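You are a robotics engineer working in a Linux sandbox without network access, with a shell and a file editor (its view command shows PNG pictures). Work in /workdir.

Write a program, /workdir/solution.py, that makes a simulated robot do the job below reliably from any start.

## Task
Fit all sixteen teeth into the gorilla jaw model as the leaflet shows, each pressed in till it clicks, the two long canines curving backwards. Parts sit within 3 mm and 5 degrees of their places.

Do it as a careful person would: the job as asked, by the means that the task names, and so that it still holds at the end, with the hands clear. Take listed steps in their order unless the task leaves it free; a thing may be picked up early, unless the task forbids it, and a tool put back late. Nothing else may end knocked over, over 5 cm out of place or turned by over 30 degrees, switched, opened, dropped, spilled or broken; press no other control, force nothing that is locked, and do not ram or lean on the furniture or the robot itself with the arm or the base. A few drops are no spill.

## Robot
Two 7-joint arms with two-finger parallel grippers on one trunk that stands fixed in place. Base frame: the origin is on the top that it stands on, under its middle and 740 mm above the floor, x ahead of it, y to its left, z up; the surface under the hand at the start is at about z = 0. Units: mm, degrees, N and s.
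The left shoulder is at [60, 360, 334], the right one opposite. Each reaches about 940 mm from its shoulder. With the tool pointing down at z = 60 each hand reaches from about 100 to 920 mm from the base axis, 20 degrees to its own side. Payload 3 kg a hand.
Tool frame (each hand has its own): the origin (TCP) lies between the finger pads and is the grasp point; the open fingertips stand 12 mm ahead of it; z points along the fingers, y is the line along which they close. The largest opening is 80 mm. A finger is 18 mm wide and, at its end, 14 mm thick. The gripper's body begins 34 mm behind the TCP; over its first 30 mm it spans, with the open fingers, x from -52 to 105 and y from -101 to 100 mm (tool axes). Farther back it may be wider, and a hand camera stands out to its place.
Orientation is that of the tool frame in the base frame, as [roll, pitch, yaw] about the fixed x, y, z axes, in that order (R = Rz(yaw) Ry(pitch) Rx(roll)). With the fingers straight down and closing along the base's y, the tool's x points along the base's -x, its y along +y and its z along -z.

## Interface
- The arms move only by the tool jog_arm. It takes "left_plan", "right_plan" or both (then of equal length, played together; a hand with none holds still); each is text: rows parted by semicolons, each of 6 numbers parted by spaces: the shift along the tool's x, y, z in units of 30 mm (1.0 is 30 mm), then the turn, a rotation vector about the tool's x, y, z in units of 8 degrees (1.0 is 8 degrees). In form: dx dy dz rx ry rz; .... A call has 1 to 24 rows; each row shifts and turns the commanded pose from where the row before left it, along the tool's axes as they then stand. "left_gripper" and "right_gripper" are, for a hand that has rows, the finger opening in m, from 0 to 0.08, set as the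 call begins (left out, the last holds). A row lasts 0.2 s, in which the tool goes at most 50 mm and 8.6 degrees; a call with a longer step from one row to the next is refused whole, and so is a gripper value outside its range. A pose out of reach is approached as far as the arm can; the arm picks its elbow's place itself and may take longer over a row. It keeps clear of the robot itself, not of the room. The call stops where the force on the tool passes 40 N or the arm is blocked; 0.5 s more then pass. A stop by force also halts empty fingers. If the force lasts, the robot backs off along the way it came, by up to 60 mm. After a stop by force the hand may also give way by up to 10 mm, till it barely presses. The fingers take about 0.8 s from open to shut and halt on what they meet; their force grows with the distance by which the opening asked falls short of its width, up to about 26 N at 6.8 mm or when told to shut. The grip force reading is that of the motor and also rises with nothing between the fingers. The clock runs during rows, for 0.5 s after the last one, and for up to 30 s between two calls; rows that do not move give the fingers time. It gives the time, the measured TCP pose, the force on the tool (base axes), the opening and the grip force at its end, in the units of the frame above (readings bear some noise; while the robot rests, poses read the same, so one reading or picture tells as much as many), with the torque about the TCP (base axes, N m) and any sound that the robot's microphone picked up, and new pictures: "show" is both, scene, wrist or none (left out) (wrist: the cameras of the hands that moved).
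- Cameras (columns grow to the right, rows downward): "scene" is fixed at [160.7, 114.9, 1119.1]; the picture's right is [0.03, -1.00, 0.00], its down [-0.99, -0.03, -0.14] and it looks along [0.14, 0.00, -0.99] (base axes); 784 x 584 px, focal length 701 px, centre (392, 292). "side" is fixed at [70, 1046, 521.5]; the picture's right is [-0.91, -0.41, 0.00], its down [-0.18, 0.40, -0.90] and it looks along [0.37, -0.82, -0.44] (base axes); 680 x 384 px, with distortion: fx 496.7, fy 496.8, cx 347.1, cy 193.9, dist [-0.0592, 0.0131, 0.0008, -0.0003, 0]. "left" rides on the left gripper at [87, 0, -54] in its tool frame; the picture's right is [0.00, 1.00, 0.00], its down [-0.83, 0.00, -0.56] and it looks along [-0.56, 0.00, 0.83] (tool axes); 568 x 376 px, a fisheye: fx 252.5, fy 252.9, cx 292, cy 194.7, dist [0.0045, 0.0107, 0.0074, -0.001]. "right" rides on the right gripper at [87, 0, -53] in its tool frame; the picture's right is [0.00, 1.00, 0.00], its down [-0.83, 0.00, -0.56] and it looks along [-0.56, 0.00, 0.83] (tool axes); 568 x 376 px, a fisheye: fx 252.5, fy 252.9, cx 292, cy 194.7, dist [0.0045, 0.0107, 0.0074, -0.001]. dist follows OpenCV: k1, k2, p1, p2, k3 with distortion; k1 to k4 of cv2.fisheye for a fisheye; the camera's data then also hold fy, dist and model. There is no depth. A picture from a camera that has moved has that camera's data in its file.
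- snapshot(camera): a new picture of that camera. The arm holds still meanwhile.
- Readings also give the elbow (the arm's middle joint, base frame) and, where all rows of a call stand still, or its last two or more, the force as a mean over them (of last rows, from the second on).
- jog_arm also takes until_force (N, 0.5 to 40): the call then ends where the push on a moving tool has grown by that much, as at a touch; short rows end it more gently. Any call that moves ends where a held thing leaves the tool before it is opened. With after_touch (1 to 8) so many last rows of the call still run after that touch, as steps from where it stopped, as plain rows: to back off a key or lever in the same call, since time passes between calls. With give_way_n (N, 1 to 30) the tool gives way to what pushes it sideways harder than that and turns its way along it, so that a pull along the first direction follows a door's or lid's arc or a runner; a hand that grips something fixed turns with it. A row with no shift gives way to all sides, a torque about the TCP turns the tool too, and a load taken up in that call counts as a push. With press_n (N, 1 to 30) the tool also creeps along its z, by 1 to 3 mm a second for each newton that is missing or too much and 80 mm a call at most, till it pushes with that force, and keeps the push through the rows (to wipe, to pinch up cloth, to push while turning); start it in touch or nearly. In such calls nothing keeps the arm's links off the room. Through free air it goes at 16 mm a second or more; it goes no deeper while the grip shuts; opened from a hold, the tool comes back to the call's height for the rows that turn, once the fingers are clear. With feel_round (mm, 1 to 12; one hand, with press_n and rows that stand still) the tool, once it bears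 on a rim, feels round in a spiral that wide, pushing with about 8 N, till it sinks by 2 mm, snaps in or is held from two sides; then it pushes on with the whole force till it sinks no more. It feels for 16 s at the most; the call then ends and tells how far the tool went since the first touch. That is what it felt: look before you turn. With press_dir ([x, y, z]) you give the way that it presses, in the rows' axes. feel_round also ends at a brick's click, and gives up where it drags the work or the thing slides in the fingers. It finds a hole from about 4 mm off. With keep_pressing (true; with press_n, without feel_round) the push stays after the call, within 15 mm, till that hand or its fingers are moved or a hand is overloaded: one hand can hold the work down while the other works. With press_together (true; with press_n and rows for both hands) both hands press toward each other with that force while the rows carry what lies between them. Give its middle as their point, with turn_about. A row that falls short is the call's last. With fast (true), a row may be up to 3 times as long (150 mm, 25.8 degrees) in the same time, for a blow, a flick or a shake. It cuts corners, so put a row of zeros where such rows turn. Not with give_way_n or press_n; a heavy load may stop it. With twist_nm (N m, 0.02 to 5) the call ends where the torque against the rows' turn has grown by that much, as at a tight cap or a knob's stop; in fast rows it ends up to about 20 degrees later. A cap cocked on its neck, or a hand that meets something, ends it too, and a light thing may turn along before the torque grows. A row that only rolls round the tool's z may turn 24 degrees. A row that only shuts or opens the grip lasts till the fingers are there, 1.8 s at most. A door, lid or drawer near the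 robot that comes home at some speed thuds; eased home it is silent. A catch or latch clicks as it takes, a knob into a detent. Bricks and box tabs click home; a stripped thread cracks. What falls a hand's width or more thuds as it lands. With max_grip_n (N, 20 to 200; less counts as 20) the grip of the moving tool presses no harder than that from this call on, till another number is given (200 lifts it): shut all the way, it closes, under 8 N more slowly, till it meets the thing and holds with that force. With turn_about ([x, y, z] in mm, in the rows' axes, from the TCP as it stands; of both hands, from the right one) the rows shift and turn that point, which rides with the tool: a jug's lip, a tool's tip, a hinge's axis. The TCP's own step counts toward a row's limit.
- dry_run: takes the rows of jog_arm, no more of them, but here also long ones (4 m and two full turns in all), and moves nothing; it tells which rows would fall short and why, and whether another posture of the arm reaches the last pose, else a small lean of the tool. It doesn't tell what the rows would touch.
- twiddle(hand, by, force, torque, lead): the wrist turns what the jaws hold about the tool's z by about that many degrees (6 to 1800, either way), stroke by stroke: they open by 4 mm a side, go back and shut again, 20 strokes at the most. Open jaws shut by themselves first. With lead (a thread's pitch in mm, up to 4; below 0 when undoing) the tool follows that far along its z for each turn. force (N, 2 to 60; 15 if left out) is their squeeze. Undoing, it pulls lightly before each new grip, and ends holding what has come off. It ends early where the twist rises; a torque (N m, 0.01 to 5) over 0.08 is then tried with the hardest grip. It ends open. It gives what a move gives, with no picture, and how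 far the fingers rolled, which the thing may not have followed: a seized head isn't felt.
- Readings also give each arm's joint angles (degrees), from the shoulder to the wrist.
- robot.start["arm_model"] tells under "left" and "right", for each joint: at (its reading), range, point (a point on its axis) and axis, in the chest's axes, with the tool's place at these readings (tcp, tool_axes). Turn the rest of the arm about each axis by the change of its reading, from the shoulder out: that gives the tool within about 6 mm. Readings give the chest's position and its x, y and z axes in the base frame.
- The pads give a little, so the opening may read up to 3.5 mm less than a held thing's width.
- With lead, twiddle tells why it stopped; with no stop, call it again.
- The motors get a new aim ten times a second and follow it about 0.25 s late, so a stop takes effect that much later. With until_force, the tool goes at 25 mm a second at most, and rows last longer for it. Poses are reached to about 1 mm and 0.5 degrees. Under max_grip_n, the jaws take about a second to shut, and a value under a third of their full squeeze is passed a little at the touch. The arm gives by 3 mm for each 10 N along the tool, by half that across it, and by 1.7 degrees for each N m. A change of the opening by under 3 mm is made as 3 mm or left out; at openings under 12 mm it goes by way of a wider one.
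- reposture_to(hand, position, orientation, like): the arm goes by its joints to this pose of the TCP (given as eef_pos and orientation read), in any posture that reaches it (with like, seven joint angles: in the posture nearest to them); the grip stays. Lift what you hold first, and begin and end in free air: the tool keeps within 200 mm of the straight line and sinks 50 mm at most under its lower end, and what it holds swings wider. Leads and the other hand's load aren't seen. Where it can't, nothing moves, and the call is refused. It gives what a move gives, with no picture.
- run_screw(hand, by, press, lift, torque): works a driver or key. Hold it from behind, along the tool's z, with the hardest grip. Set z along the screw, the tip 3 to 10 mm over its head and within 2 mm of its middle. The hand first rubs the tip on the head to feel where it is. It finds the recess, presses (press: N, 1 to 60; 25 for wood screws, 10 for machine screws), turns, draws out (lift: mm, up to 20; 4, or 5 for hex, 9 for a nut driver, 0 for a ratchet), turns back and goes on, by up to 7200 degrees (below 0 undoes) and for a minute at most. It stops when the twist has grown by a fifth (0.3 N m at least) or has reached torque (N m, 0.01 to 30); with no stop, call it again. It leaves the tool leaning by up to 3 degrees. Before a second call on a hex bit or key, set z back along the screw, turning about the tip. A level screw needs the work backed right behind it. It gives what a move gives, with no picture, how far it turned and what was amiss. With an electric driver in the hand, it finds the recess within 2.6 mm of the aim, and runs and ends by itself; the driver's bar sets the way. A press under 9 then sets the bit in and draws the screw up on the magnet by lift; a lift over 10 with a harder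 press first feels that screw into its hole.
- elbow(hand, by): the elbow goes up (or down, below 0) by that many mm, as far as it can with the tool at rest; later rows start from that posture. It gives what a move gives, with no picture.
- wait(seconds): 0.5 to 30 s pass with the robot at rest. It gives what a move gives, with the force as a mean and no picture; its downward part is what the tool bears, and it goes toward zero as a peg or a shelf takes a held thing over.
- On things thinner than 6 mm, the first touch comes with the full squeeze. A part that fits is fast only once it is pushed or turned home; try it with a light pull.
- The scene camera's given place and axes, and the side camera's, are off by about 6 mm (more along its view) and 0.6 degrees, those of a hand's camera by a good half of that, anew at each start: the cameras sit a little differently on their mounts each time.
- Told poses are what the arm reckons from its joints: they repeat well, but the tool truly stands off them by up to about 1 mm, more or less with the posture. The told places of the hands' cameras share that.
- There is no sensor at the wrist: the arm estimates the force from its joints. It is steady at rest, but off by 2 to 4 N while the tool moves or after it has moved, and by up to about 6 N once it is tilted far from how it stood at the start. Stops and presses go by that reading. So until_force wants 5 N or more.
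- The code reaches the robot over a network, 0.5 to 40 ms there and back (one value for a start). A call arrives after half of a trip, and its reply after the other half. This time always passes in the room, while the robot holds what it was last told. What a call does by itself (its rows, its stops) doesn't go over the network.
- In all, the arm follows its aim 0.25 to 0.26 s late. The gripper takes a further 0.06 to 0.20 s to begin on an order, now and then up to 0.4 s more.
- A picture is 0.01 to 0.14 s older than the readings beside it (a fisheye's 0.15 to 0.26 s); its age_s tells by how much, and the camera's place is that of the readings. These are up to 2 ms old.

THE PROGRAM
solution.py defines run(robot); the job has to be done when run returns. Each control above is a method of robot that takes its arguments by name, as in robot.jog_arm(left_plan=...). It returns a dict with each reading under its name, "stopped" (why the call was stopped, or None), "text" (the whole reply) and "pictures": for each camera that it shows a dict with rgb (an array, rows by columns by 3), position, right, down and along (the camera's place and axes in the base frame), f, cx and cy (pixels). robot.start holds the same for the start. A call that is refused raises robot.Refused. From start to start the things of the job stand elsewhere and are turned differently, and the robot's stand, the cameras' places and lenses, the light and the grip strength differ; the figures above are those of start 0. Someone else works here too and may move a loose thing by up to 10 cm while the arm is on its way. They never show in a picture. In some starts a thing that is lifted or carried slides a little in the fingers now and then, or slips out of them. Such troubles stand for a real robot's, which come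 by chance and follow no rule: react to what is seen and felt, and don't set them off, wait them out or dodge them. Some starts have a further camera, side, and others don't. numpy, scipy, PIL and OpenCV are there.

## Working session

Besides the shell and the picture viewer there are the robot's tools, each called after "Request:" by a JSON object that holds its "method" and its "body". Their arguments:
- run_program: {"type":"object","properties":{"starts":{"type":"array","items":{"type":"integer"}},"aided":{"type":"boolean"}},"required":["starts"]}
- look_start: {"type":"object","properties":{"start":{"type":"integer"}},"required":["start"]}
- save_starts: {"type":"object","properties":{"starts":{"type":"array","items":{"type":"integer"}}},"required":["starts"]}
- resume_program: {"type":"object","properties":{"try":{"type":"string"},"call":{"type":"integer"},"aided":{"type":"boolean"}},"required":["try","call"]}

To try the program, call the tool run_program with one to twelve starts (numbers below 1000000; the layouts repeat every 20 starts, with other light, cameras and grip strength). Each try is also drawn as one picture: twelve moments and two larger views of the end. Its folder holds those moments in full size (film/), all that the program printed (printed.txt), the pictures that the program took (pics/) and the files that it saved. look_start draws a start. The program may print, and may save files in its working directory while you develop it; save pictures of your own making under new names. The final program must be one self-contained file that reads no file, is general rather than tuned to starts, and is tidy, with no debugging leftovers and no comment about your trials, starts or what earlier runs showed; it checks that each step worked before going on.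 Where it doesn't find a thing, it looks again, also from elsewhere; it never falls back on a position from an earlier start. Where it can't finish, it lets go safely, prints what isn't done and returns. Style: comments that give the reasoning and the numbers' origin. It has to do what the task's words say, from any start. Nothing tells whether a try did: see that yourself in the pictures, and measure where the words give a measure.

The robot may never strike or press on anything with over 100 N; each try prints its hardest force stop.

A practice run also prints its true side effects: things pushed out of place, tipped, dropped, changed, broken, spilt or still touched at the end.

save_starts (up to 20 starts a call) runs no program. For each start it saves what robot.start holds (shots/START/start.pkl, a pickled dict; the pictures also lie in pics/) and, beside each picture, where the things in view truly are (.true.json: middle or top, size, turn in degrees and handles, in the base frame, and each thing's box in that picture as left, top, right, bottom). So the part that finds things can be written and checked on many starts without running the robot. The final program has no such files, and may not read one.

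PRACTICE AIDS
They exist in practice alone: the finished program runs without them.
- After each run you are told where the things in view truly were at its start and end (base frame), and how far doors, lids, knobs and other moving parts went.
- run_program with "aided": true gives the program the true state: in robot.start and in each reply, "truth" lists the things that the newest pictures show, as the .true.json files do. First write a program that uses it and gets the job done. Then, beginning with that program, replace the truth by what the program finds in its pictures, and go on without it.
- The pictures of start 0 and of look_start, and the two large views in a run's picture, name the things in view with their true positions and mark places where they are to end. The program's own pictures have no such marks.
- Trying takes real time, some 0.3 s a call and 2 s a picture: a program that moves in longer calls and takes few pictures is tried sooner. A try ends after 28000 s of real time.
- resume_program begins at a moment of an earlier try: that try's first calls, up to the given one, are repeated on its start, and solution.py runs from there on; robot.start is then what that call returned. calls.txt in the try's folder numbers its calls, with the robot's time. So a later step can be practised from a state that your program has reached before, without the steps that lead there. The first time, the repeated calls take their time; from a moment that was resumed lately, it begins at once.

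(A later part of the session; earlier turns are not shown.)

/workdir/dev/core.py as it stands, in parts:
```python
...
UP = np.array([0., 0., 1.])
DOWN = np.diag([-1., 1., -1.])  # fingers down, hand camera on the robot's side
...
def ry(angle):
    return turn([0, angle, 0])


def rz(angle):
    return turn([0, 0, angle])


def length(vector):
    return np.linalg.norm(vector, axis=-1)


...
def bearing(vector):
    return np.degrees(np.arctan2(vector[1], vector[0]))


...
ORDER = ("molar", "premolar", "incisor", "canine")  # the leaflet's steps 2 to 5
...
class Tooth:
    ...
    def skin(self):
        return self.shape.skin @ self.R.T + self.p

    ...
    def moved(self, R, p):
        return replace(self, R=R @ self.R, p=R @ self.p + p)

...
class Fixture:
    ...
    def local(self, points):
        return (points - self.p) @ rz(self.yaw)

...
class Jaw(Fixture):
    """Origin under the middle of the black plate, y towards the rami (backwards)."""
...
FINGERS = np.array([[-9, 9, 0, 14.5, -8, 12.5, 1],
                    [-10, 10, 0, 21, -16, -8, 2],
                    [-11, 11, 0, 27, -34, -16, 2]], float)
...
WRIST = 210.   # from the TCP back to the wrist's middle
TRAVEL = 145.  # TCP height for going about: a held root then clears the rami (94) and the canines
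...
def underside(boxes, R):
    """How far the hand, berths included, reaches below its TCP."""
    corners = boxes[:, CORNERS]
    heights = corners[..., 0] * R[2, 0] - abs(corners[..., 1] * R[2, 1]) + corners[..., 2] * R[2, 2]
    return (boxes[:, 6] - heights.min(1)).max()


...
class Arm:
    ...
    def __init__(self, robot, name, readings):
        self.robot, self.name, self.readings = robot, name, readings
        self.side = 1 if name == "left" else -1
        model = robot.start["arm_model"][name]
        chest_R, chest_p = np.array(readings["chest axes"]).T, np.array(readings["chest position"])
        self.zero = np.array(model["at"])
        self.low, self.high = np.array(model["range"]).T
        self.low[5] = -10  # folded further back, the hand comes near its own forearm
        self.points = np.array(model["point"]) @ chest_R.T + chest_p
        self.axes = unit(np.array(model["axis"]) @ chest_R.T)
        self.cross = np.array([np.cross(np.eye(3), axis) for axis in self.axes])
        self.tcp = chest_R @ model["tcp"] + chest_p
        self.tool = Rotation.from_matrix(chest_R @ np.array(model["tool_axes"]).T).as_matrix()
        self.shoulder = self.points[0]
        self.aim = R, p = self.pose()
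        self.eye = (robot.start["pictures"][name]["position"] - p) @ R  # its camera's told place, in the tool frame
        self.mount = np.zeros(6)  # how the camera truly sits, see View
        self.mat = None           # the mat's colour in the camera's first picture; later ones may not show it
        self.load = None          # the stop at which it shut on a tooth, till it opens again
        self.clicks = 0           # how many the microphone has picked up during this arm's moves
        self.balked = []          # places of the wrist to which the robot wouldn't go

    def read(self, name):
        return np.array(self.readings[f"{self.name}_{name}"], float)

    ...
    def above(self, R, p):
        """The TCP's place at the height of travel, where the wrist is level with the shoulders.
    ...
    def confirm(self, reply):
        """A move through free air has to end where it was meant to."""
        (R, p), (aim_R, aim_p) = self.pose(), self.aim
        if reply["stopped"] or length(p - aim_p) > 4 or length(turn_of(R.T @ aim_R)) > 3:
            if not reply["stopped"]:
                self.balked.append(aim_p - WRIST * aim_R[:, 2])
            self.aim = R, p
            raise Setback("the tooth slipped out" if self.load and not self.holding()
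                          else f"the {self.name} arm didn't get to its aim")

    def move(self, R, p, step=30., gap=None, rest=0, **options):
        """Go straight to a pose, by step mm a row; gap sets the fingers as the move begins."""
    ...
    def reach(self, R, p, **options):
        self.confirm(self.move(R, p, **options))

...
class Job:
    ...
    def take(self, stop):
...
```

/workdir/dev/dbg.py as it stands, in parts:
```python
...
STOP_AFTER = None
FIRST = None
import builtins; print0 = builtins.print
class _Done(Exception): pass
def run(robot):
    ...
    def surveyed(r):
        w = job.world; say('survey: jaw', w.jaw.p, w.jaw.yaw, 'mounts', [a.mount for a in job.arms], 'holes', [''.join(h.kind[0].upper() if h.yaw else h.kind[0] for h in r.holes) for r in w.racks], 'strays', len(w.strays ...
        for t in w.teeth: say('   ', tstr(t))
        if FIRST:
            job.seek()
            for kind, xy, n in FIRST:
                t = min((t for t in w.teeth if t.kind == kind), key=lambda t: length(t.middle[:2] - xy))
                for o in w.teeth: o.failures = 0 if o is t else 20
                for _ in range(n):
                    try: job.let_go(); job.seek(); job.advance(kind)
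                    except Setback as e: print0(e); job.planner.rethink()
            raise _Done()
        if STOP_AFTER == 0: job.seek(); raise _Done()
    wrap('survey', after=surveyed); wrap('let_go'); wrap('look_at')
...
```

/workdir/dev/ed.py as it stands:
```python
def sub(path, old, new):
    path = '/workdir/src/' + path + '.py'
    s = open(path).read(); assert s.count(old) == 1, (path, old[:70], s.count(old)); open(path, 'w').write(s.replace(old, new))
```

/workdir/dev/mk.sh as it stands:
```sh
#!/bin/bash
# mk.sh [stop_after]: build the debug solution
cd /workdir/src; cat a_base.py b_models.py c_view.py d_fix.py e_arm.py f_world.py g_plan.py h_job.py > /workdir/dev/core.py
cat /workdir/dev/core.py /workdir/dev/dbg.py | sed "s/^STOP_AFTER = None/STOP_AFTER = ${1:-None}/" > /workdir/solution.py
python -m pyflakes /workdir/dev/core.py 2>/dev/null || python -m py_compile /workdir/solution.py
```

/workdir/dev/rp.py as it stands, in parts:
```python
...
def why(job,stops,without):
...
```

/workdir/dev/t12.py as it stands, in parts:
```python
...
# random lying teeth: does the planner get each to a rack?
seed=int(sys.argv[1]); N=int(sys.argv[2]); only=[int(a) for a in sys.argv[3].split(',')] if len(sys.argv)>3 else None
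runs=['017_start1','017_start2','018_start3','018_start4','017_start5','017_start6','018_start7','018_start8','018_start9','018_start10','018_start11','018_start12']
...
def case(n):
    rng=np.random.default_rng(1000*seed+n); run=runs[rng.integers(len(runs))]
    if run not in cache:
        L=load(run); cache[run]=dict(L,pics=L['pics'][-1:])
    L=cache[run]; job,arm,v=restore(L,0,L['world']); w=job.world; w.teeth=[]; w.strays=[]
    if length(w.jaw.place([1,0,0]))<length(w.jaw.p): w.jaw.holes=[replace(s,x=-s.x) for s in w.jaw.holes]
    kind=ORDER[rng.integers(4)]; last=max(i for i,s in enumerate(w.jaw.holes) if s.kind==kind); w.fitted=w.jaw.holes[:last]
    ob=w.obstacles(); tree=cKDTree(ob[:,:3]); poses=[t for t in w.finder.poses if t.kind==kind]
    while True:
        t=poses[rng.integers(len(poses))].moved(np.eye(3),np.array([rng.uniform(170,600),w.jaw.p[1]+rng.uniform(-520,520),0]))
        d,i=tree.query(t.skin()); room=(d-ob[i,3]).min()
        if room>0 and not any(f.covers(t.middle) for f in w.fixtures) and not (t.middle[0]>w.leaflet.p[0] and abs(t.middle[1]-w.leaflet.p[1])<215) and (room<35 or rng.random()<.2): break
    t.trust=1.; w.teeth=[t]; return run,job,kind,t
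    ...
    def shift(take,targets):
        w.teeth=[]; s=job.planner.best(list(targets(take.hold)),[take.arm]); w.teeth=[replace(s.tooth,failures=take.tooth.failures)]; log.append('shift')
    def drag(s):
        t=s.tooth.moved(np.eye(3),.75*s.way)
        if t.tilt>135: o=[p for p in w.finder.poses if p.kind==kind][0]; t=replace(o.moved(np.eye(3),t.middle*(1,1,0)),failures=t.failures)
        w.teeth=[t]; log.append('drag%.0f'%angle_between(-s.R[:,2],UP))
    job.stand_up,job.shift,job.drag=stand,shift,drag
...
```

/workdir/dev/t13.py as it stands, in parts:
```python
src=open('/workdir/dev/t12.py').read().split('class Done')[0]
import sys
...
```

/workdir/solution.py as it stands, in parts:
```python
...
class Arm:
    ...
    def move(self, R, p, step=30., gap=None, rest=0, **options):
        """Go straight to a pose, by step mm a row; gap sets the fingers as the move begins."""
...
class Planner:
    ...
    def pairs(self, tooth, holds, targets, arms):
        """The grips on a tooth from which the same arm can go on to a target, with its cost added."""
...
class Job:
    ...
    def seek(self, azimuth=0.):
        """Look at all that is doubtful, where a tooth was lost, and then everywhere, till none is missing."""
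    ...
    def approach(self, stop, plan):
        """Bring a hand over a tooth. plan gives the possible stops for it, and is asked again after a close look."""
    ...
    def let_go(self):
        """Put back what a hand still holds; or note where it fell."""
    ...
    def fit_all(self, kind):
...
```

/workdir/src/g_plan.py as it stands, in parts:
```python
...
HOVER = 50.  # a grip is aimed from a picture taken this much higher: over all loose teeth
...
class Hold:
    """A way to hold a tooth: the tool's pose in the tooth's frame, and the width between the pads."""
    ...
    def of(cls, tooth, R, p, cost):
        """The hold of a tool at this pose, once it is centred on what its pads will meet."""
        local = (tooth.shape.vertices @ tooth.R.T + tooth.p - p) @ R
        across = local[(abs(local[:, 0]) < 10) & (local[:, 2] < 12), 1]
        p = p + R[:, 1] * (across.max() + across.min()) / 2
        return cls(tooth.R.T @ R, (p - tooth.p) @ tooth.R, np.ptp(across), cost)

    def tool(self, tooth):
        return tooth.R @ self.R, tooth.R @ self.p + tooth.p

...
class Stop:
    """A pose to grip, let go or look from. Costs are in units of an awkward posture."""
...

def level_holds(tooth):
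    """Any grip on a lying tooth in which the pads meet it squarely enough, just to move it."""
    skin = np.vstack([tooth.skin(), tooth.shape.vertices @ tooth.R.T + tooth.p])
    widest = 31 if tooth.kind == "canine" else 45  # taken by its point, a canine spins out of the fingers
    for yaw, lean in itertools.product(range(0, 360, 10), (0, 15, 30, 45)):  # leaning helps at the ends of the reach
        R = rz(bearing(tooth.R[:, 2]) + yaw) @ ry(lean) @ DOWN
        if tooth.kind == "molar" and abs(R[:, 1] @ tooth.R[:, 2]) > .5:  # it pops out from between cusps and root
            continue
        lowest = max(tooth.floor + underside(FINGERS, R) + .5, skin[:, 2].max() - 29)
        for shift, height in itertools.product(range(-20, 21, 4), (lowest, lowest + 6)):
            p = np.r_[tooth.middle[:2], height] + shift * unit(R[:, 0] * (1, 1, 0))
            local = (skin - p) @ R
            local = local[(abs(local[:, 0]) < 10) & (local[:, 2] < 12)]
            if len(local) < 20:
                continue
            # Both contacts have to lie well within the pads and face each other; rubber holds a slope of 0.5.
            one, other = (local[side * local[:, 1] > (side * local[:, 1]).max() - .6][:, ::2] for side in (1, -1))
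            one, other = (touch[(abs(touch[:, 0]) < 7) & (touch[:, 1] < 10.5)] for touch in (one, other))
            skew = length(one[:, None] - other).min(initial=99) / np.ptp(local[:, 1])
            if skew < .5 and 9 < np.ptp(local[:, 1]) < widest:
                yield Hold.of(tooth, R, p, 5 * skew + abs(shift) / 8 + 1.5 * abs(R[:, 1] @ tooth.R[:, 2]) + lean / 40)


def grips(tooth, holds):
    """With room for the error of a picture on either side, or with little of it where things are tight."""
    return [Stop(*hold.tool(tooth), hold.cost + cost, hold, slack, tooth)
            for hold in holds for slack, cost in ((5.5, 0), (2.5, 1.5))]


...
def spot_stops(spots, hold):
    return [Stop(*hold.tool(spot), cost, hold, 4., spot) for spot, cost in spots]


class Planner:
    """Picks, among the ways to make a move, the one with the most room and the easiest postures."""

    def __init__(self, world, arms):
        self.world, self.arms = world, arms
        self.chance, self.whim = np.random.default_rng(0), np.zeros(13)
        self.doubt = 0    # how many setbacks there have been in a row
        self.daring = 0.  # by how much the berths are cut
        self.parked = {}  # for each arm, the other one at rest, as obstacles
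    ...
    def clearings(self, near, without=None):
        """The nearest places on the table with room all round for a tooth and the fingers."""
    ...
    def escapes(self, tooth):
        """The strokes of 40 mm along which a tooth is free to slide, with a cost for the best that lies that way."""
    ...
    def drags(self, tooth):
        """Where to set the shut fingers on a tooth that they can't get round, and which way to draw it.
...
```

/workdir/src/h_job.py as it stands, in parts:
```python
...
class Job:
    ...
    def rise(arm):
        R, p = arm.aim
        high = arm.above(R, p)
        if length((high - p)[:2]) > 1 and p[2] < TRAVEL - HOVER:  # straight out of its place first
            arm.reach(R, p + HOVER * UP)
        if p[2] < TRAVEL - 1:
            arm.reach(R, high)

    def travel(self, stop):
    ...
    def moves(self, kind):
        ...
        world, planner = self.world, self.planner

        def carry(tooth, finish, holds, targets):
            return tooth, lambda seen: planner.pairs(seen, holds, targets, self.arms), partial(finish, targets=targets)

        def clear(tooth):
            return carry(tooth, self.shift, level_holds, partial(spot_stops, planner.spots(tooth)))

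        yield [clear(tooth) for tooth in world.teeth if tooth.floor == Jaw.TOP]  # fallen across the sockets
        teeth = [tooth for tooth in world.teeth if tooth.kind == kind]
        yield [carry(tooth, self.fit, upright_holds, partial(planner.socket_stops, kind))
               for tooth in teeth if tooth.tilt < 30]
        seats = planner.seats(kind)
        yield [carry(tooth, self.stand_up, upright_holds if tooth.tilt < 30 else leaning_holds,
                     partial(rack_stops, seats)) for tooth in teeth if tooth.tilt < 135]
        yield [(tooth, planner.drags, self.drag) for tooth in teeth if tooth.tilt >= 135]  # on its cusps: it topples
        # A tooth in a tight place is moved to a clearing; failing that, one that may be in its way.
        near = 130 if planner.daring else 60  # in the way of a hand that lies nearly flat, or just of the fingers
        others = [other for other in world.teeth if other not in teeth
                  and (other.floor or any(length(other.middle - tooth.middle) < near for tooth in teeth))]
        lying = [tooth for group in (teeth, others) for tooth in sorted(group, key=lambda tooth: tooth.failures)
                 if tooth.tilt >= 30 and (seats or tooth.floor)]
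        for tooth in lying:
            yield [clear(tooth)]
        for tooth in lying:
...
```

```bash
cd /workdir && cat src/c_view.py; cat dev/rp.py
```

```text
# ---------------------------------------------------------------- pictures

# Colours as log(R/G), log(B/G) and log brightness, each less the mat's own: that
# takes out the light and the camera's cast. Mean and spread of each material.
PALETTE = [
    ("mat", (0, 0, -.1), (.03, .035, .3)),
    ("rack", (-.13, .33, -.25), (.07, .06, .3)),
    ("gum", (.65, .14, 0), (.15, .07, .3)),
    ("dark", (.12, .15, -1.1), (.15, .15, .35)),
    ("grey", (.16, .15, .1), (.03, .025, .35)),
    ("ivory", (.18, .07, .25), (.035, .04, .3)),
    ("ivory", (.14, -.04, -.4), (.04, .04, .35)),  # in shade, lit by the mat
    ("root", (.28, -.16, .05), (.05, .08, .3)),
    ("root", (.23, -.22, -.35), (.05, .06, .3)),
    ("yellow", (.33, -.55, -.1), (.06, .2, .3)),
    ("green", (-.22, -.2, -.4), (.12, .08, .3)),
    ("blue", (-.3, .5, -.5), (.1, .1, .3)),
    ("red", (.8, -.02, -.4), (.2, .08, .3)),
]
TIPS = ("yellow", "green", "blue", "red")
LABELS = ("none", "under", "ivory", "root") + TIPS


def colours(rgb):
    logs = np.log(cv2.GaussianBlur(rgb, (0, 0), .6) + 8)  # the 8 quiets the grain of dark pixels
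    return np.dstack([logs[..., 0] - logs[..., 1], logs[..., 2] - logs[..., 1], logs.mean(-1)])


def mat_colour(rgb):
    """The commonest greenish colour in a picture that looks down on the table."""
    pixels = colours(rgb)[::4, ::4].reshape(-1, 3)
    pixels = pixels[(pixels[:, 0] < -.02) & (pixels[:, 1] < -.02) & (pixels[:, 2] > 3.7)]  # greenish and lit
    if len(pixels) < 100:
        raise Setback("the picture shows next to nothing of the mat")
    mat = np.median(pixels, 0)
    for _ in range(3):
        mat = np.median(pixels[np.argsort(length(pixels[:, :2] - mat[:2]))[:len(pixels) // 2]], 0)
    return mat


def classify(rgb, mat):
    """For each material, how likely each pixel is to show it."""
    pixels, odds = colours(rgb), {}
    for name, mean, spread in PALETTE:
        off = (pixels - np.float32(mat + mean)) / np.float32(spread)
        density = (1 + np.einsum("ijk,ijk->ij", off, off) / 5) ** -4 / np.float32(np.prod(spread))  # long-tailed
        odds[name] = odds.get(name, 0) + density
    total = sum(odds.values())
    return {name: value / total for name, value in odds.items()}


def sample(image, uv):
    uv = uv.astype(np.float32)
    return cv2.remap(image, uv[..., 0], uv[..., 1], cv2.INTER_LINEAR)


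def blocked(eye, points, solids):
    """Which points lie behind or inside the solids, each a pose and boxes in its frame."""
    hit = np.zeros(len(points), bool)
    for R, p, boxes in solids:
        start = (eye - p) @ R
        shares = (boxes[:, :, None] - start) / ((points - eye) @ R + 1e-9)
        enter, leave = shares.min(1).max(-1), shares.max(1).min(-1)
        hit |= ((enter < leave) & (enter < .99) & (leave > 0)).any(0)
    return hit


class View:
    """A picture with its camera. mount is the camera's shift and turn from its told place."""

    def __init__(self, picture, mount=np.zeros(6), mat=None):
        self.rgb = picture["rgb"].astype(np.float32)
        self.told_p = np.array(picture["position"], float)
        self.told_R = Rotation.from_matrix(np.c_[picture["right"], picture["down"], picture["along"]]).as_matrix()
        self.focal = np.array([picture["f"], picture.get("fy", picture["f"])])
        self.centre = np.array([picture["cx"], picture["cy"]])
        self.fisheye = np.r_[picture["dist"][::-1], 1] if picture.get("model") == "fisheye" else None
        self.remount(mount)
        self.mat = mat_colour(self.rgb) if mat is None else mat
        self.shows = shows = classify(self.rgb, self.mat)
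        self.hand = []  # the hand's own solids, where it is in the picture
        # What a pixel says for (above 0) or against each label of a drawn tooth. Another tooth
        # colour counts little against it, for blur mixes them, and so does a rack, which may hide it.
        tips = sum(shows[name] for name in TIPS)
        base = .7 * (shows["ivory"] + shows["root"] + shows["rack"] + shows["grey"]) - 1
        self.evidence = np.dstack([0 * base, 0 * base] + [base + .7 * tips + 1.3 * shows[n] for n in LABELS[2:4]]
                                  + [base - 2 * tips + 6 * shows[n] for n in TIPS])

    def remount(self, mount):
        self.R, self.p = self.told_R @ turn(mount[3:]), self.told_p + self.told_R @ mount[:3]

    def project(self, points):
        local = (points - self.p) @ self.R
        if self.fisheye is None:
            return local[..., :2] / local[..., 2:] * self.focal + self.centre
        radius = length(local[..., :2]) + 1e-9
        angle = np.arctan2(radius, local[..., 2])
        scale = angle * np.polyval(self.fisheye, angle * angle) / radius
        return local[..., :2] * scale[..., None] * self.focal + self.centre

    def ray(self, uv):
        flat = (uv - self.centre) / self.focal
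        radius = length(flat)[..., None] + 1e-9
        angle = np.arctan(radius) if self.fisheye is None else radius
        for _ in range(0 if self.fisheye is None else 6):
            angle = radius / np.polyval(self.fisheye, angle * angle)
        return np.concatenate([flat / radius * np.sin(angle), np.cos(angle)], -1) @ self.R.T

    def on_level(self, uv, z):
        ray = self.ray(uv)
        return self.p + ray * (z - self.p[2]) / np.minimum(ray[..., 2:], -1e-3)

    def sight(self, points):
        """Pixels per mm."""
        return self.focal[0] / length(points - self.p)

    def frames(self, points, margin=6):
        uv, (height, width) = self.project(points), self.rgb.shape[:2]
        inside = ((uv > margin) & (uv < np.array([width, height]) - margin)).all(-1)
        if self.fisheye is not None:  # the image circle's rim, and the hand's body at the bottom
            inside &= (length(uv - self.centre) < 275 - margin) & (uv[..., 1] < .9 * height - margin)
        return inside

    def plain(self, tooth, solids):
        """The share of a tooth's crown that is in plain view."""
        points = tooth.skin()[tooth.shape.skin[:, 2] > 2][::4]
        return (self.frames(points) & ~blocked(self.p, points, solids + self.hand)).mean()

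    def slopes(self, points, normals):
        """How far each point's pixel goes along its normal for a step along x, y and z."""
        return ((self.project(points[:, None] + .01 * np.eye(3)) - self.project(points)[:, None])
                * normals[:, None]).sum(-1) / .01

    def scan(self, image, uv, normals, reach):
        """The image along short lines across an edge, in quarter pixels, with 3 px extra each end."""
        return sample(image, uv[:, None] + np.arange(-4 * reach - 12, 4 * reach + 13)[:, None] / 4 * normals[:, None])


def peaks(strength, gate):
    """On each scan line, the offset (px) and strength of the best step that the gate lets pass."""
    rows, middle = np.arange(len(strength)), strength.shape[1] // 2
    best = (strength * gate)[:, 12:-12].argmax(1) + 12
    for _ in range(4):  # the gate only picks the step; its place is the strength's own peak
        best = best + np.sign(strength[rows, best + 1] - strength[rows, best - 1]).astype(int) * (
            np.maximum(strength[rows, best + 1], strength[rows, best - 1]) > strength[rows, best])
    before, top, after = (strength[rows, best + i] for i in (-1, 0, 1))
    fine = np.clip((before - after) / np.minimum(2 * (before - 2 * top + after), -1e-6), -1, 1)
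    return (best - middle + fine) / 4, np.where(top >= np.maximum(before, after), top * gate[rows, best], 0)


def steps_in(profile):
    """Change per pixel along scan lines."""
    return 4 * ndimage.gaussian_filter1d(profile, 2.5, axis=1, order=1)


def edge_weight(off, reach):
    """Edges are good to about half a pixel; those far off are likely something else's."""
    return 4 / (1 + (off / (.25 * reach)) ** 2)


# ---------------------------------------------------------------- finding teeth

def draw(shape, uv, eye_z, size):
    """Labels of a tooth whose vertices fall on uv, far pieces first, and each piece's outline."""
    order = (shape.tip, "root", "ivory") if eye_z > 0 else (
        (shape.tip, "ivory", "under", "root") if eye_z > shape.vertices[0, 2] else ("ivory", "under", "root", shape.tip))
    image, hulls = np.zeros(size[::-1], np.uint8), []
    for depth, name in enumerate(order):
        for colour, first, last in zip(shape.colours, shape.starts, shape.starts[1:]):
            if colour == name:
                hull = cv2.convexHull(uv[first:last].astype(np.float32), returnPoints=False)[:, 0] + first
                cv2.fillConvexPoly(image, np.round(uv[hull] * 16).astype(np.int32), LABELS.index(name), shift=4)
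                hulls.append((hull, LABELS.index(name), [0] + [LABELS.index(n) for n in order[:depth]]))
    return image, hulls


class Sketch:
    """A tooth as a view would show it, drawn three times as fine as the picture."""

    def __init__(self, view, tooth):
        self.view, self.tooth = view, tooth
        self.points = tooth.shape.vertices @ tooth.R.T + tooth.p
        self.uv = view.project(self.points)
        self.corner = np.floor(self.uv.min(0)) - 4
        size = (3 * (self.uv.max(0) - self.corner + 4)).astype(int)
        self.image, self.hulls = draw(tooth.shape, 3 * (self.uv - self.corner), (view.p - tooth.p) @ tooth.R[:, 2], size)

    def pixels(self):
        """Rows, columns and labels of the picture's pixels that it covers."""
        rows, columns = np.nonzero(self.image[::3, ::3])
        labels = self.image[3 * rows, 3 * columns]
        rows, columns = rows + int(self.corner[1]), columns + int(self.corner[0])
        keep = (rows >= 0) & (rows < self.view.rgb.shape[0]) & (columns >= 0) & (columns < self.view.rgb.shape[1])
        return rows[keep], columns[keep], labels[keep]

    def support(self, evidence):
        """The evidence for it, summed (in square mm) and as a mean."""
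        values = evidence[self.pixels()]
        return values.sum() / self.view.sight(self.tooth.p) ** 2, values.sum() / max(len(values), 1)

    def edges(self, reach, solids):
        """Points on its visible borders, their normals, the way to the picture's edge, and if there is one."""
        def label_at(uv):
            return self.image[tuple(np.round(3 * (uv - self.corner)).astype(int).T[::-1])]

        found = []
        for hull, label, behind in self.hulls:
            sides = self.uv[np.roll(hull, -1)] - self.uv[hull]
            run = np.cumsum(length(sides))
            marks = np.arange(1, run[-1], 2.5)
            i = np.searchsorted(run, marks)
            share = 1 - (run[i] - marks)[:, None] / length(sides[i])[:, None]
            uv, normals = self.uv[hull[i]] + share * sides[i], unit(sides[i])[:, ::-1] * (1, -1)
            seen = ((label_at(uv - .8 * normals) == label) & np.isin(label_at(uv + .5 * normals), behind)
                    & (label_at(uv + 2 * normals) != label) & (label > 1))
            points = self.points[hull[i]] * (1 - share) + self.points[np.roll(hull, -1)[i]] * share
            found.append((points[seen], normals[seen], np.full(seen.sum(), label)))
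        points, normals, labels = map(np.concatenate, zip(*found))
        view = self.view
        seen = view.frames(points, 3) & ~blocked(view.p, points, solids)
        points, normals, labels = points[seen], normals[seen], labels[seen]
        if not len(points):
            return points, normals, np.zeros(0), np.zeros(0, bool)
        uv = view.project(points)
        colour = view.scan(view.rgb, uv, normals, reach)
        grey = colour.mean(-1, keepdims=True)  # hue counts more: shadows change only the grey
        strength = length(steps_in(np.concatenate([grey, 2.5 * (colour - grey)], -1)))
        own = np.zeros_like(strength)
        for label in set(labels):
            these = labels == label
            own[these] = view.scan(view.shows[LABELS[label]], uv[these], normals[these], reach)
        # A true border has the piece's colour 2 px inside and something else 2 px outside.
        off, strength = peaks(strength, (.3 + np.roll(own, 8, 1)) * (1.3 - np.roll(own, -8, 1)) / 1.69)
        return points, normals, off, strength > 1.5


def fit_tooth(view, guess, spread, solids=(), axes=np.eye(3), reaches=(5, 4, 3, 2, 2)):
    """Move a tooth till its outline lies on the picture's edges.

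    spread tells how far it may be from the guess, along and about the axes.
    Returns the tooth and the share of its outline that has an edge within a pixel or 0.6 mm.
    """
    tooth, frame = guess, np.kron(np.eye(2), axes)
    prior = frame @ np.diag(1 / np.square(spread)) @ frame.T
    for reach in reaches:
        points, normals, off, found = Sketch(view, tooth).edges(reach, [*solids, *view.hand])
        slopes = view.slopes(points, normals)
        J = np.hstack([slopes, np.radians(np.cross(points - tooth.middle, slopes))])
        weight = found * edge_weight(off, reach) / 4  # neighbouring points err alike: four count as one
        back = np.r_[guess.middle - tooth.middle, turn_of(guess.R @ tooth.R.T)]
        change = np.linalg.solve(prior + J.T @ (J * weight[:, None]), prior @ back + J.T @ (weight * off))
        met = (found & (abs(off) < max(1, .6 * view.sight(tooth.p)))).sum() / max(len(off), 15)
        tooth = tooth.turned(turn(change[3:]), tooth.middle).moved(np.eye(3), change[:3])
    return tooth, met


LYING = (8, 8, .8, 5, 5, 20)      # only its place on the floor and its heading are open
STANDING = (1, 1, .4, 3, 3, 3)    # the play of a tooth in its hole
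JAMMED = (2, 2, 2, 8, 8, 15)      # with only its root's tip in it
FAINT = .65                       # pixels per mm under which the kinds can't be told apart


class Finder:
    """Finds lying teeth by comparing the picture with drawings of every way that they can lie."""
    CELL, SIDE, SHIFT = 2., 41, 6  # drawings of 41 cells of 2 mm hold a canine; they slide 6 cells each way

    def __init__(self):
        self.poses, self.banks = [], {}
        for kind, shape in SHAPES.items():
            for (tilt, roll), heading in itertools.product(shape.rests, range(0, 360, 15)):
                R = rz(heading) @ rx(tilt) @ rz(roll)
                p = -shape.waist * R[:, 2] * (1, 1, 0) - (shape.vertices @ R[2]).min() * UP
                self.poses.append(Tooth(kind, R, p))

    def bank(self, slope):
        """The drawings as seen along +y, looking down by slope."""
        if slope not in self.banks:
            axes, images = rx(-90 - slope), []
            for tooth in self.poses:
                uv = (tooth.shape.vertices @ tooth.R.T + tooth.p - tooth.middle) @ axes[:, :2] / self.CELL
                images.append(draw(tooth.shape, uv + self.SIDE // 2, -axes[:, 2] @ tooth.R[:, 2], (self.SIDE,) * 2)[0])
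            self.banks[slope] = np.array(images)[:, None] == np.arange(2, len(LABELS))[:, None, None]
        return np.float32(self.banks[slope].reshape(len(self.poses), -1))

    def guesses(self, view, evidence, pixel, floor):
        """The drawings that best explain the picture round a pixel, as teeth on that floor."""
        ray = view.ray(pixel)
        facing, slope = rz(bearing(ray) - 90), np.degrees(np.arcsin(-ray[2]))
        axes = (facing @ rx(-90 - slope))[:, :2]
        cells = np.arange(-(self.SIDE // 2) - self.SHIFT, self.SIDE // 2 + self.SHIFT + 1) * self.CELL
        plane = view.on_level(pixel, floor + 12) + np.dstack(np.meshgrid(cells, cells)) @ axes.T
        uv = view.project(plane)
        patch = np.array([sample(np.ascontiguousarray(evidence[..., i]), uv) for i in range(2, len(LABELS))])
        windows = np.lib.stride_tricks.sliding_window_view(patch, (self.SIDE, self.SIDE), (1, 2))
        count = 2 * self.SHIFT + 1
        scores = windows.transpose(1, 2, 0, 3, 4).reshape(count * count, -1) @ self.bank(15 * round(slope / 15)).T
        picked = []
        for i in np.argsort(-scores.max(0)):
            tooth = self.poses[i]
            if len(picked) == 5 or scores[:, i].max() < .6 * scores.max():
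                break
            # A few unlike ones: no more than three of a kind, and none that only differs by a step in heading.
            alike = [t for t in picked if t.kind == tooth.kind]
            if len(alike) < 3 and all(length(turn_of(facing @ tooth.R @ t.R.T)) > 32 for t in alike):
                row, column = np.array(divmod(scores[:, i].argmax(), count)) + self.SIDE // 2
                middle = view.on_level(uv[row, column], floor + tooth.middle[2])
                picked.append(replace(tooth.moved(facing, middle - tooth.middle), floor=floor))
        return picked

    def find(self, view, world, known):
        """The loose teeth in a view, save the known ones, and balls for what looks like tooth but fits none."""
        evidence, teeth, strays = view.evidence.copy(), [], []
        left = cv2.morphologyEx(np.uint8(view.shows["ivory"] > .5), cv2.MORPH_OPEN, np.ones((3, 3))) > 0
        points = view.on_level(np.argwhere(left)[:, ::-1], 0)
        pale = world.pale_solids()
        before = [tooth.solid(2) for tooth in world.teeth if view.plain(tooth, pale) > .5]  # ivory on ivory
        left[left] = (world.on_table(points) & (view.sight(points) > FAINT) & view.frames(points)
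                      & ~blocked(view.p, points, view.hand)
                      & (~blocked(view.p, points, pale) | blocked(view.p, points, before)))

        def explain(tooth):
            rows, columns, _ = Sketch(view, tooth).pixels()
            evidence[rows, columns] = np.minimum(evidence[rows, columns], -.2)
            covered = np.zeros(left.shape, np.uint8)
            covered[rows, columns] = 1
            left[cv2.dilate(covered, np.ones((5, 5))) > 0] = False

        for tooth in known:
            explain(tooth)
        for _ in range(40):
            untried = np.uint8(left)
            for stray in strays:
                cv2.circle(untried, np.int32(view.project(stray[:3])).tolist(), int(stray[3] * view.sight(stray[:3])), 0, -1)
            # Begin at the thickest patch of ivory; even an incisor on its side is 10 mm wide.
            depth = cv2.distanceTransform(untried, cv2.DIST_L2, 3)
            if depth.max() < 2.5:
                break
            pixel = np.array(np.unravel_index(depth.argmax(), depth.shape)[::-1])
            floors = world.floors(view, pixel)
            spot = view.on_level(pixel, max(floors) + 12)
            if depth.max() > 3 * view.sight(spot):
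                lying = [t for t in world.teeth if t.tilt >= 30 and blocked(view.p, view.on_level(pixel[None], 0), [t.solid(2)])]
                lying += [guess for floor in floors for guess in self.guesses(view, evidence, pixel, floor)]
                tooth = self.best_fit(view, evidence, world.standing(view, pixel), lying, world)
                if tooth is None:
                    strays.append(np.r_[spot, depth.max() / view.sight(spot) + 4])
                    continue
                teeth.append(tooth)
                explain(tooth)
                strays = [stray for stray in strays if length(stray[:3] - spot) > 45]  # these may make sense now
            left &= cv2.circle(np.zeros(left.shape, np.uint8), pixel.tolist(), int(depth.max()) + 2, 1, -1) == 0
        return teeth, strays

    @staticmethod
    def best_fit(view, evidence, standing, lying, world):
        """The guess that fits best, if any does. One that has jammed askew in its hole must fit much better."""
        jammed = [t.turned(rz(yaw), t.p).moved(np.eye(3), 3 * UP) for t in standing for yaw in (-40, 0, 40, 90)]
        options = [(guess, spread, odds) for guesses, spread, odds in (
            (standing, STANDING, 1), (lying, LYING, 1), (jammed, JAMMED, .7)) for guess in guesses]
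        best, best_score, solids = None, 0, world.solids()
        for guess, spread, odds in options:
            tooth, met = fit_tooth(view, guess, spread, solids, reaches=(4, 3, 2, 2))
            total, mean = Sketch(view, tooth).support(evidence)
            if mean > .3 and met > .5 and odds * total * met > best_score and world.has_room(tooth):
                best, best_score = tooth, odds * total * met
                tooth.trust = float(view.sight(tooth.p) * met ** 2 * view.plain(tooth, solids) ** 2)
        return best
import pickle,sys,time
exec(open('/workdir/dev/core.py').read())
sys.path.insert(0,'/workdir/dev'); import geo
np.set_printoptions(precision=1,suppress=True,linewidth=200)
def load(run):
    L=pickle.load(open(f'/workdir/runs/{run}/log.pkl','rb'))
    for d in L['pics']:
        if isinstance(d['pic']['rgb'],tuple): d['pic']['rgb']=np.memmap(f'/workdir/runs/{run}/rgb.bin',np.uint8,'r',d['pic']['rgb'][0],d['pic']['rgb'][1])
    return L
def mkworld(d):
    H=lambda hs:[Hole(*h) for h in hs]
    w=World(Jaw(d['jaw'][0],d['jaw'][1],H(d['jaw'][2])),[Rack(r[0],r[1],H(r[2])) for r in d['racks']],Leaflet(*d['leaflet'][:2],[]))
    w.fitted=[w.jaw.holes[i] for i in d['fitted']]; w.teeth=[Tooth(*t) for t in d['teeth']]; w.strays=list(d['strays']); w.span=d.get('span',[-460,690])
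    return w
def restore(L,i,world=None):
    d=L['pics'][i]
    class Rb:
        start=dict(L['start'],pictures={c:dict(position=np.zeros(3)) for c in ('left','right')}); Refused=RuntimeError
        def snapshot(s,camera): return dict(pictures={camera:d['pic']})
    job=Job(Rb()); rd=job.arms[0].readings; rd.update(d['read'])
    for a in job.arms:
        a.aim=a.pose(); a.mount=d['mount'][a.name]; own=[e for e in L['pics'] if e['cam']==a.name][:8]
        if 'eye' in d: a.eye=d['eye'][a.name]; a.mat=d['mat'][a.name]
        else:
            a.eye=np.mean([(e['pic']['position']-np.array(e['read'][a.name+'_eef_pos']))@Rotation.from_euler('xyz',e['read'][a.name+'_orientation'],degrees=True).as_matrix() for e in own],0)
            a.mat=mat_colour(own[0]['pic']['rgb'].astype(np.float32))
    job.world=mkworld(world or d['world']) if d['world'] else None; job.planner=Planner(job.world,job.arms)
    arm=job.arms[d['cam']=='right']
    return job,arm,(arm.look() if d['cam']!='scene' else View(d['pic']))
def overlay(v,teeth,strays=(),sc=1.5,fixtures=()):
    im=np.clip(cv2.resize(v.rgb,None,fx=sc,fy=sc,interpolation=cv2.INTER_CUBIC),0,255)
    def dots(P,c):
        for u in (v.project(P)+.5)*sc-.5:
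            if abs(u).max()<5000: cv2.circle(im,(int(round(u[0])),int(round(u[1]))),0,c,-1)
    for t in teeth:
        if not v.frames(t.p,-20) or v.sight(t.p)<.5: continue
        dots(Sketch(v,t).edges(2,[])[0],(255,0,255))
        u=v.project(t.middle)*sc; cv2.putText(im,t.kind[0],(int(u[0]),int(u[1])),0,.5,(0,0,0),1)
    for f in fixtures:
        for h in f.holes: dots(f.place(hole_border(f,h)[0]),(255,255,0))
        dots(f.place(border(0,0,f.HALF,f.BLOCKS[0,1,2],30,1)[0]),(255,255,0))
    for s in strays:
        u=v.project(s[:3])*sc; cv2.circle(im,(int(u[0]),int(u[1])),int(s[3]*v.sight(s[:3])*sc),(255,0,0),1)
    return im
def centre(t): V=t.shape.vertices; return t.p+t.R@((V.max(0)+V.min(0))/2)
def after(L,i): return L['pics'][i+1]['world'] if i+1<len(L['pics']) else L['world']
def show(run,idx,out='/workdir/v/o.png',cols=2,sc=1.25,crop=None):
    L=load(run); ims=[]
    for i in idx:
        job,arm,v=restore(L,i,after(L,i)); w=job.world
        im=overlay(v,w.teeth,w.strays,sc,w.fixtures)
        if crop: im=im[int(crop[1]*sc):int(crop[3]*sc),int(crop[0]*sc):int(crop[2]*sc)].copy()
        cv2.putText(im,str(i),(5,15),0,.5,(255,255,0),1); ims.append(im)
    geo.save(out,geo.tile(ims,cols))
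def why(job,stops,without):
    w,P=job.world,job.planner; ob=w.obstacles(without); out=[]
    rooms=np.array([hand_room(ob,s.boxes(),s.R,s.p) for s in stops]); st=[s for s,r in zip(stops,rooms) if r>=0]
    out.append(f'n={len(stops)} room={len(st)} (max {rooms.max(initial=-99):.1f})')
    for arm in job.arms if st else ():
        R,p=np.array([s.R for s in st]),np.array([s.p for s in st]); hover, high = p + np.clip(TRAVEL - p[:, 2:], 0, HOVER) * UP, arm.above(R, p)
        q,a=arm.solve(R,p); q1,c=arm.solve(R,hover,q); q2,b=arm.solve(R,high,q1)
        ok=np.isfinite(a); ok1=ok&np.isfinite(c); ok2=ok1&np.isfinite(b); ok3=ok2&(a+b+c<21)
        tall=ob[ob[:,2]+ob[:,3]>45]
        lk=np.array([link_room(tall,np.array([x,y]))>0 for x,y in zip(arm.balls(q),arm.balls(q2))])&ok3
        pk=np.array([link_room(P.parked[arm],np.array([x,y]))>0 for s,x,y in zip(st,arm.balls(q),arm.balls(q2))])&lk
        al=np.vstack([tall,P.parked[arm]])
        hd=np.array([all(hand_room(al,s.boxes(),s.R,way)>0 for way in (h,(2*v+h)/3)) for s,h,v in zip(st,high,hover)])&pk
        out.append(f'{arm.name[0]}: ik {ok.sum()} hover {ok1.sum()} high {ok2.sum()} strain {ok3.sum()} link {lk.sum()} park {pk.sum()} hand {hd.sum()}')
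    return ' | '.join(out)
if __name__=='__main__':
    show(sys.argv[1],[int(a) for a in sys.argv[2].split(',')],cols=int(sys.argv[3]) if len(sys.argv)>3 else 2,sc=float(sys.argv[4]) if len(sys.argv)>4 else 1.25,crop=[int(a) for a in sys.argv[5].split(',')] if len(sys.argv)>5 else None)
```

```bash
cd /workdir && cat > /tmp/e2.py <<'E'
import sys; sys.path.insert(0,'/workdir/dev')
from ed import sub
sub('g_plan', """        if tooth.kind == "molar" and abs(R[:, 1] @ tooth.R[:, 2]) > .5:  # it pops out from between cusps and root
            continue
""", """        endwise = abs(R[:, 1] @ tooth.R[:, 2])
        # Taken endwise but for its full length of 36 mm, a molar is a wedge and pops out.
        least = 36 if tooth.kind == "molar" and endwise > .5 else 9
""")
sub('g_plan', """            if skew < .5 and 9 < np.ptp(local[:, 1]) < widest:
                yield Hold.of(tooth, R, p, 5 * skew + abs(shift) / 8 + 1.5 * abs(R[:, 1] @ tooth.R[:, 2]) + lean / 40)
""", """            if skew < .5 and least < np.ptp(local[:, 1]) < widest:
                yield Hold.of(tooth, R, p, 5 * skew + abs(shift) / 8 + 2.5 * endwise + lean / 40)
""")
sub('g_plan', """def level_holds(tooth):
    \"\"\"Any grip on a lying tooth in which the pads meet it squarely enough, just to move it.\"\"\"""",
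"""def level_holds(tooth, leans=(0, 15, 30, 45)):
    \"\"\"Any grip on a lying tooth in which the pads meet it squarely enough, just to move it.\"\"\"""")
sub('g_plan', """    for yaw, lean in itertools.product(range(0, 360, 10), (0, 15, 30, 45)):  # leaning helps at the ends of the reach
""", """    for yaw, lean in itertools.product(range(0, 360, 10), leans):  # leaning helps at the ends of the reach
""")
sub('g_plan', """    return [Stop(*hold.tool(spot), cost, hold, 4., spot) for spot, cost in spots]
""", """    return [Stop(*hold.tool(spot), cost, hold, 4., spot) for spot, cost in spots]


def topple_stops(kind, places, hold):
    \"\"\"Where a hand that now leans the other way lets go of a tooth, so that it falls off its cusps on its side.\"\"\"
    for (place, cost), yaw in itertools.product(places, range(0, 360, 45)):
        R = rz(yaw) @ ry(-30) @ DOWN  # any further, and the camera meets the table
        p = place + UP * max(1 - hold.tooth(kind, R, place).skin()[:, 2].min(), underside(FINGERS, R) + .5)
        tooth = hold.tooth(kind, R, p)
        yield Stop(R, p, cost + tooth.tilt / 10, hold, 4., tooth)
""")
sub('h_job', """        yield [clear(tooth) for tooth in world.teeth if tooth.floor == Jaw.TOP]""",
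"""        def topple(tooth):
            return carry(tooth, self.shift, partial(level_holds, leans=(30, 45)),
                         partial(topple_stops, kind, planner.clearings(tooth.p, tooth)[:40:4]))

        yield [clear(tooth) for tooth in world.teeth if tooth.floor == Jaw.TOP]""")
sub('h_job', """        yield [(tooth, planner.drags, self.drag) for tooth in teeth if tooth.tilt >= 135]  # on its cusps: it topples
""", """        yield [topple(tooth) for tooth in teeth if tooth.tilt >= 135]  # on its cusps
""")
sub('h_job', """        R, p = arm.aim
        high = arm.above(R, p)
        if length((high - p)[:2]) > 1 and p[2] < TRAVEL - HOVER:  # straight out of its place first
            arm.reach(R, p + HOVER * UP)
        if p[2] < TRAVEL - 1:
            arm.reach(R, high)
""", """        \"\"\"To the height of travel; further out from the robot each time that this has been in its own way.\"\"\"
        R, p = arm.aim
        high = arm.above(R, p) + (20 * min(arm.balks, 4), 0, 0)
        if length((high - p)[:2]) > 1 and p[2] < TRAVEL - HOVER:
            with suppress(Setback):  # straight out of its place first, as far as that goes
                arm.reach(R, p + HOVER * UP)
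        if p[2] < TRAVEL - 1 or arm.balks:
            arm.reach(R, high)
""")
sub('e_arm', """        self.balked = []          # places of the wrist to which the robot wouldn't go
""", """        self.balked = []          # places of the wrist to which the robot wouldn't go
        self.balks = 0            # how many of the last moves in a row were such
""")
sub('e_arm', """                self.balked.append(aim_p - WRIST * aim_R[:, 2])
""", """                self.balked.append(aim_p - WRIST * aim_R[:, 2])
                self.balks += 1
""")
sub('e_arm', """                          else f"the {self.name} arm didn't get to its aim")
""", """                          else f"the {self.name} arm didn't get to its aim")
        self.balks = 0
""")
E
python /tmp/e2.py && bash dev/mk.sh && grep -n "def shift" -A8 src/h_job.py
```

```text
324:    def shift(self, take, targets):
325-        """From a tight place to a clearing."""
326-        self.take(take)
327-        stop = self.planner.best(list(targets(take.hold)), [take.arm])
328-        if stop is None:
329-            raise Setback(f"no clearing is in reach of the {take.tooth.kind}")
330-        self.set_down(stop)
331-
332-    def drag(self, stop):
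```

```bash
cd /workdir && cat > /tmp/e3.py <<'E'
import sys; sys.path.insert(0,'/workdir/dev')
from ed import sub
sub('h_job', """        \"\"\"To the height of travel; further out from the robot each time that this has been in its own way.\"\"\"
        R, p = arm.aim
        high = arm.above(R, p) + (20 * min(arm.balks, 4), 0, 0)
""", """        \"\"\"To the height of travel; each time that the robot balks, 20 mm more towards the middle of the reach.\"\"\"
        (R, p), slant = arm.aim, 20 * min(arm.balks, 4)
        high = arm.above(R, p) + np.clip(arm.shoulder + (400, 0, 0) - p, -slant, slant) * (1, 1, 0)
""")
sub('h_job', """        if p[2] < TRAVEL - 1 or arm.balks:
""", """        if p[2] < TRAVEL - 1:
""")
E
python /tmp/e3.py && bash dev/mk.sh && python - <<'E'
s=open('/workdir/dev/t12.py').read()
s=s.replace("""w.teeth=[replace(s.tooth,failures=take.tooth.failures)]; log.append('shift')""","""t=s.tooth
        if take.tooth.tilt>135: log.append('topple%.0f'%t.tilt); o=[p for p in w.finder.poses if p.kind==kind][0]; t=o.moved(np.eye(3),t.middle*(1,1,0))
        w.teeth=[replace(t,failures=take.tooth.failures)]; log.append('shift')""")
s=s.replace("kind=ORDER[rng.integers(4)];","kind=ORDER[rng.integers(4)]; kind=os.environ.get('KIND',kind);").replace("seed=int","import os\nseed=int")
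open('/workdir/dev/t12.py','w').write(s)
E
(timeout 570 python dev/t12.py 1 60 > /tmp/a.txt 2>&1 &) ; KIND=molar timeout 560 python dev/t12.py 2 50 > /tmp/b.txt 2>&1; sleep 5; grep -c ^ok /tmp/a.txt /tmp/b.txt; grep -v ^ok /tmp/a.txt /tmp/b.txt; grep -h -e topple -e drag /tmp/b.txt
```

```text
/tmp/a.txt:60
/tmp/b.txt:49
/tmp/b.txt:FAIL 42 start9 molar [574. -54.] t66 h75 [] [574. -54.] 24s
ok   6 start2 molar [194. 327.] t180 h165 ['topple105', 'shift', 'stand'] 7s
ok   7 start5 molar [547. 225.] t73 h30 ['drag15', 'shift', 'stand'] 23s
ok   9 start11 molar [594. -14.] t66 h-120 ['drag60', 'shift', 'stand'] 21s
ok   13 start6 molar [258.  60.] t180 h180 ['topple105', 'shift', 'stand'] 8s
ok   17 start6 molar [189. 361.] t73 h150 ['drag60', 'shift', 'stand'] 18s
ok   23 start6 molar [578. 382.] t180 h-90 ['topple105', 'shift', 'stand'] 8s
ok   25 start6 molar [293. -20.] t180 h-165 ['topple105', 'shift', 'stand'] 9s
ok   29 start4 molar [ 200. -438.] t180 h-105 ['topple105', 'shift', 'stand'] 8s
ok   31 start8 molar [468. -18.] t180 h-0 ['topple105', 'shift', 'stand'] 7s
ok   32 start5 molar [348. 632.] t180 h-135 ['topple105', 'shift', 'stand'] 8s
ok   43 start6 molar [305. 224.] t180 h-165 ['topple105', 'shift', 'stand'] 8s
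ok   46 start4 molar [388. 461.] t66 h135 ['drag15', 'drag15', 'shift', 'stand'] 28s
ok   48 start11 molar [ 205. -332.] t180 h60 ['topple105', 'shift', 'shift', 'stand'] 16s
ok   49 start2 molar [ 590. -357.] t180 h-105 ['topple105', 'shift', 'stand'] 8s
```

```bash
cd /workdir && cat > dev/t22.py <<'E'
import os; os.environ['KIND']='molar'
import sys; sys.argv=['x','2','0']
exec(open('/workdir/dev/t12.py').read())
run,job,kind,t=case(42); w=job.world; P=job.planner
print('leaflet',w.leaflet.p,w.leaflet.yaw,'jaw',w.jaw.p,w.jaw.yaw,[ (r.p,r.yaw) for r in w.racks],t.middle,w.jaw.local(t.middle))
print('level',why(job,grips(t,level_holds(t)),t))
print('esc',[(round(bearing(a)),round(b,1)) for a,b in P.escapes(t)])
for d in (0,2.2):
    P.daring=d; print(d,len(P.drags(t)))
E
python dev/t22.py
```

```text
leaflet [592.6 100.5   0. ] 2 jaw [426.6  28.2   0.3] 269.2600545581035 [(array([406.5, 299.6,  -0.3]), np.float64(83.68942414097432)), (array([ 393.5, -224.3,   -0.3]), np.float64(86.72547423851863))] [574.  -53.7  13.5] [ 80.  148.4  13.3]
level n=1514 room=0 (max -3.5)
esc [(90, np.float64(7.0)), (-90, np.float64(6.0))]
0 0
2.2 0
```

```bash
cd /workdir && python - <<'E'
s=open('dev/dbg.py').read()
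s=s.replace("FIRST = None\n","FIRST = None\nUPSIDE = 0\n",1)
s=s.replace("        if STOP_AFTER == 0:","""        if UPSIDE:
            job.seek(); P = job.planner
            for _ in range(UPSIDE):
                for t in [t for t in w.teeth if t.kind == 'molar' and 30 < t.tilt < 135]:
                    pl = P.clearings(t.p, t)[:40:4]
                    tg = lambda h: [replace(s, cost=s.cost - s.tooth.tilt / 4) for s in topple_stops('molar', pl, h) if s.tooth.tilt > 135]
                    hs = lambda t: [h for h in level_holds(t, (45,)) if list(tg(h))]
                    plan = lambda seen: P.pairs(seen, hs, tg, job.arms); move = partial(job.shift, targets=tg); st_ = plan(t)
                    if st_:
                        def go(move=move): move(job.approach(min(st_, key=lambda s: s.cost), plan))
                        try: go()
                        except Setback as e: print0(e); job.let_go()
                        break
            for t in w.teeth:
                if t.kind == 'molar': t.trust = 0
            job.fit_all('molar'); raise _Done()
        if STOP_AFTER == 0:""",1)
open('dev/dbg.py','w').write(s)
E
bash dev/mk.sh && sed -i "s/^UPSIDE = 0/UPSIDE = 4/" solution.py && grep -n "^UPSIDE" solution.py
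```

```text
1982:UPSIDE = 4
```

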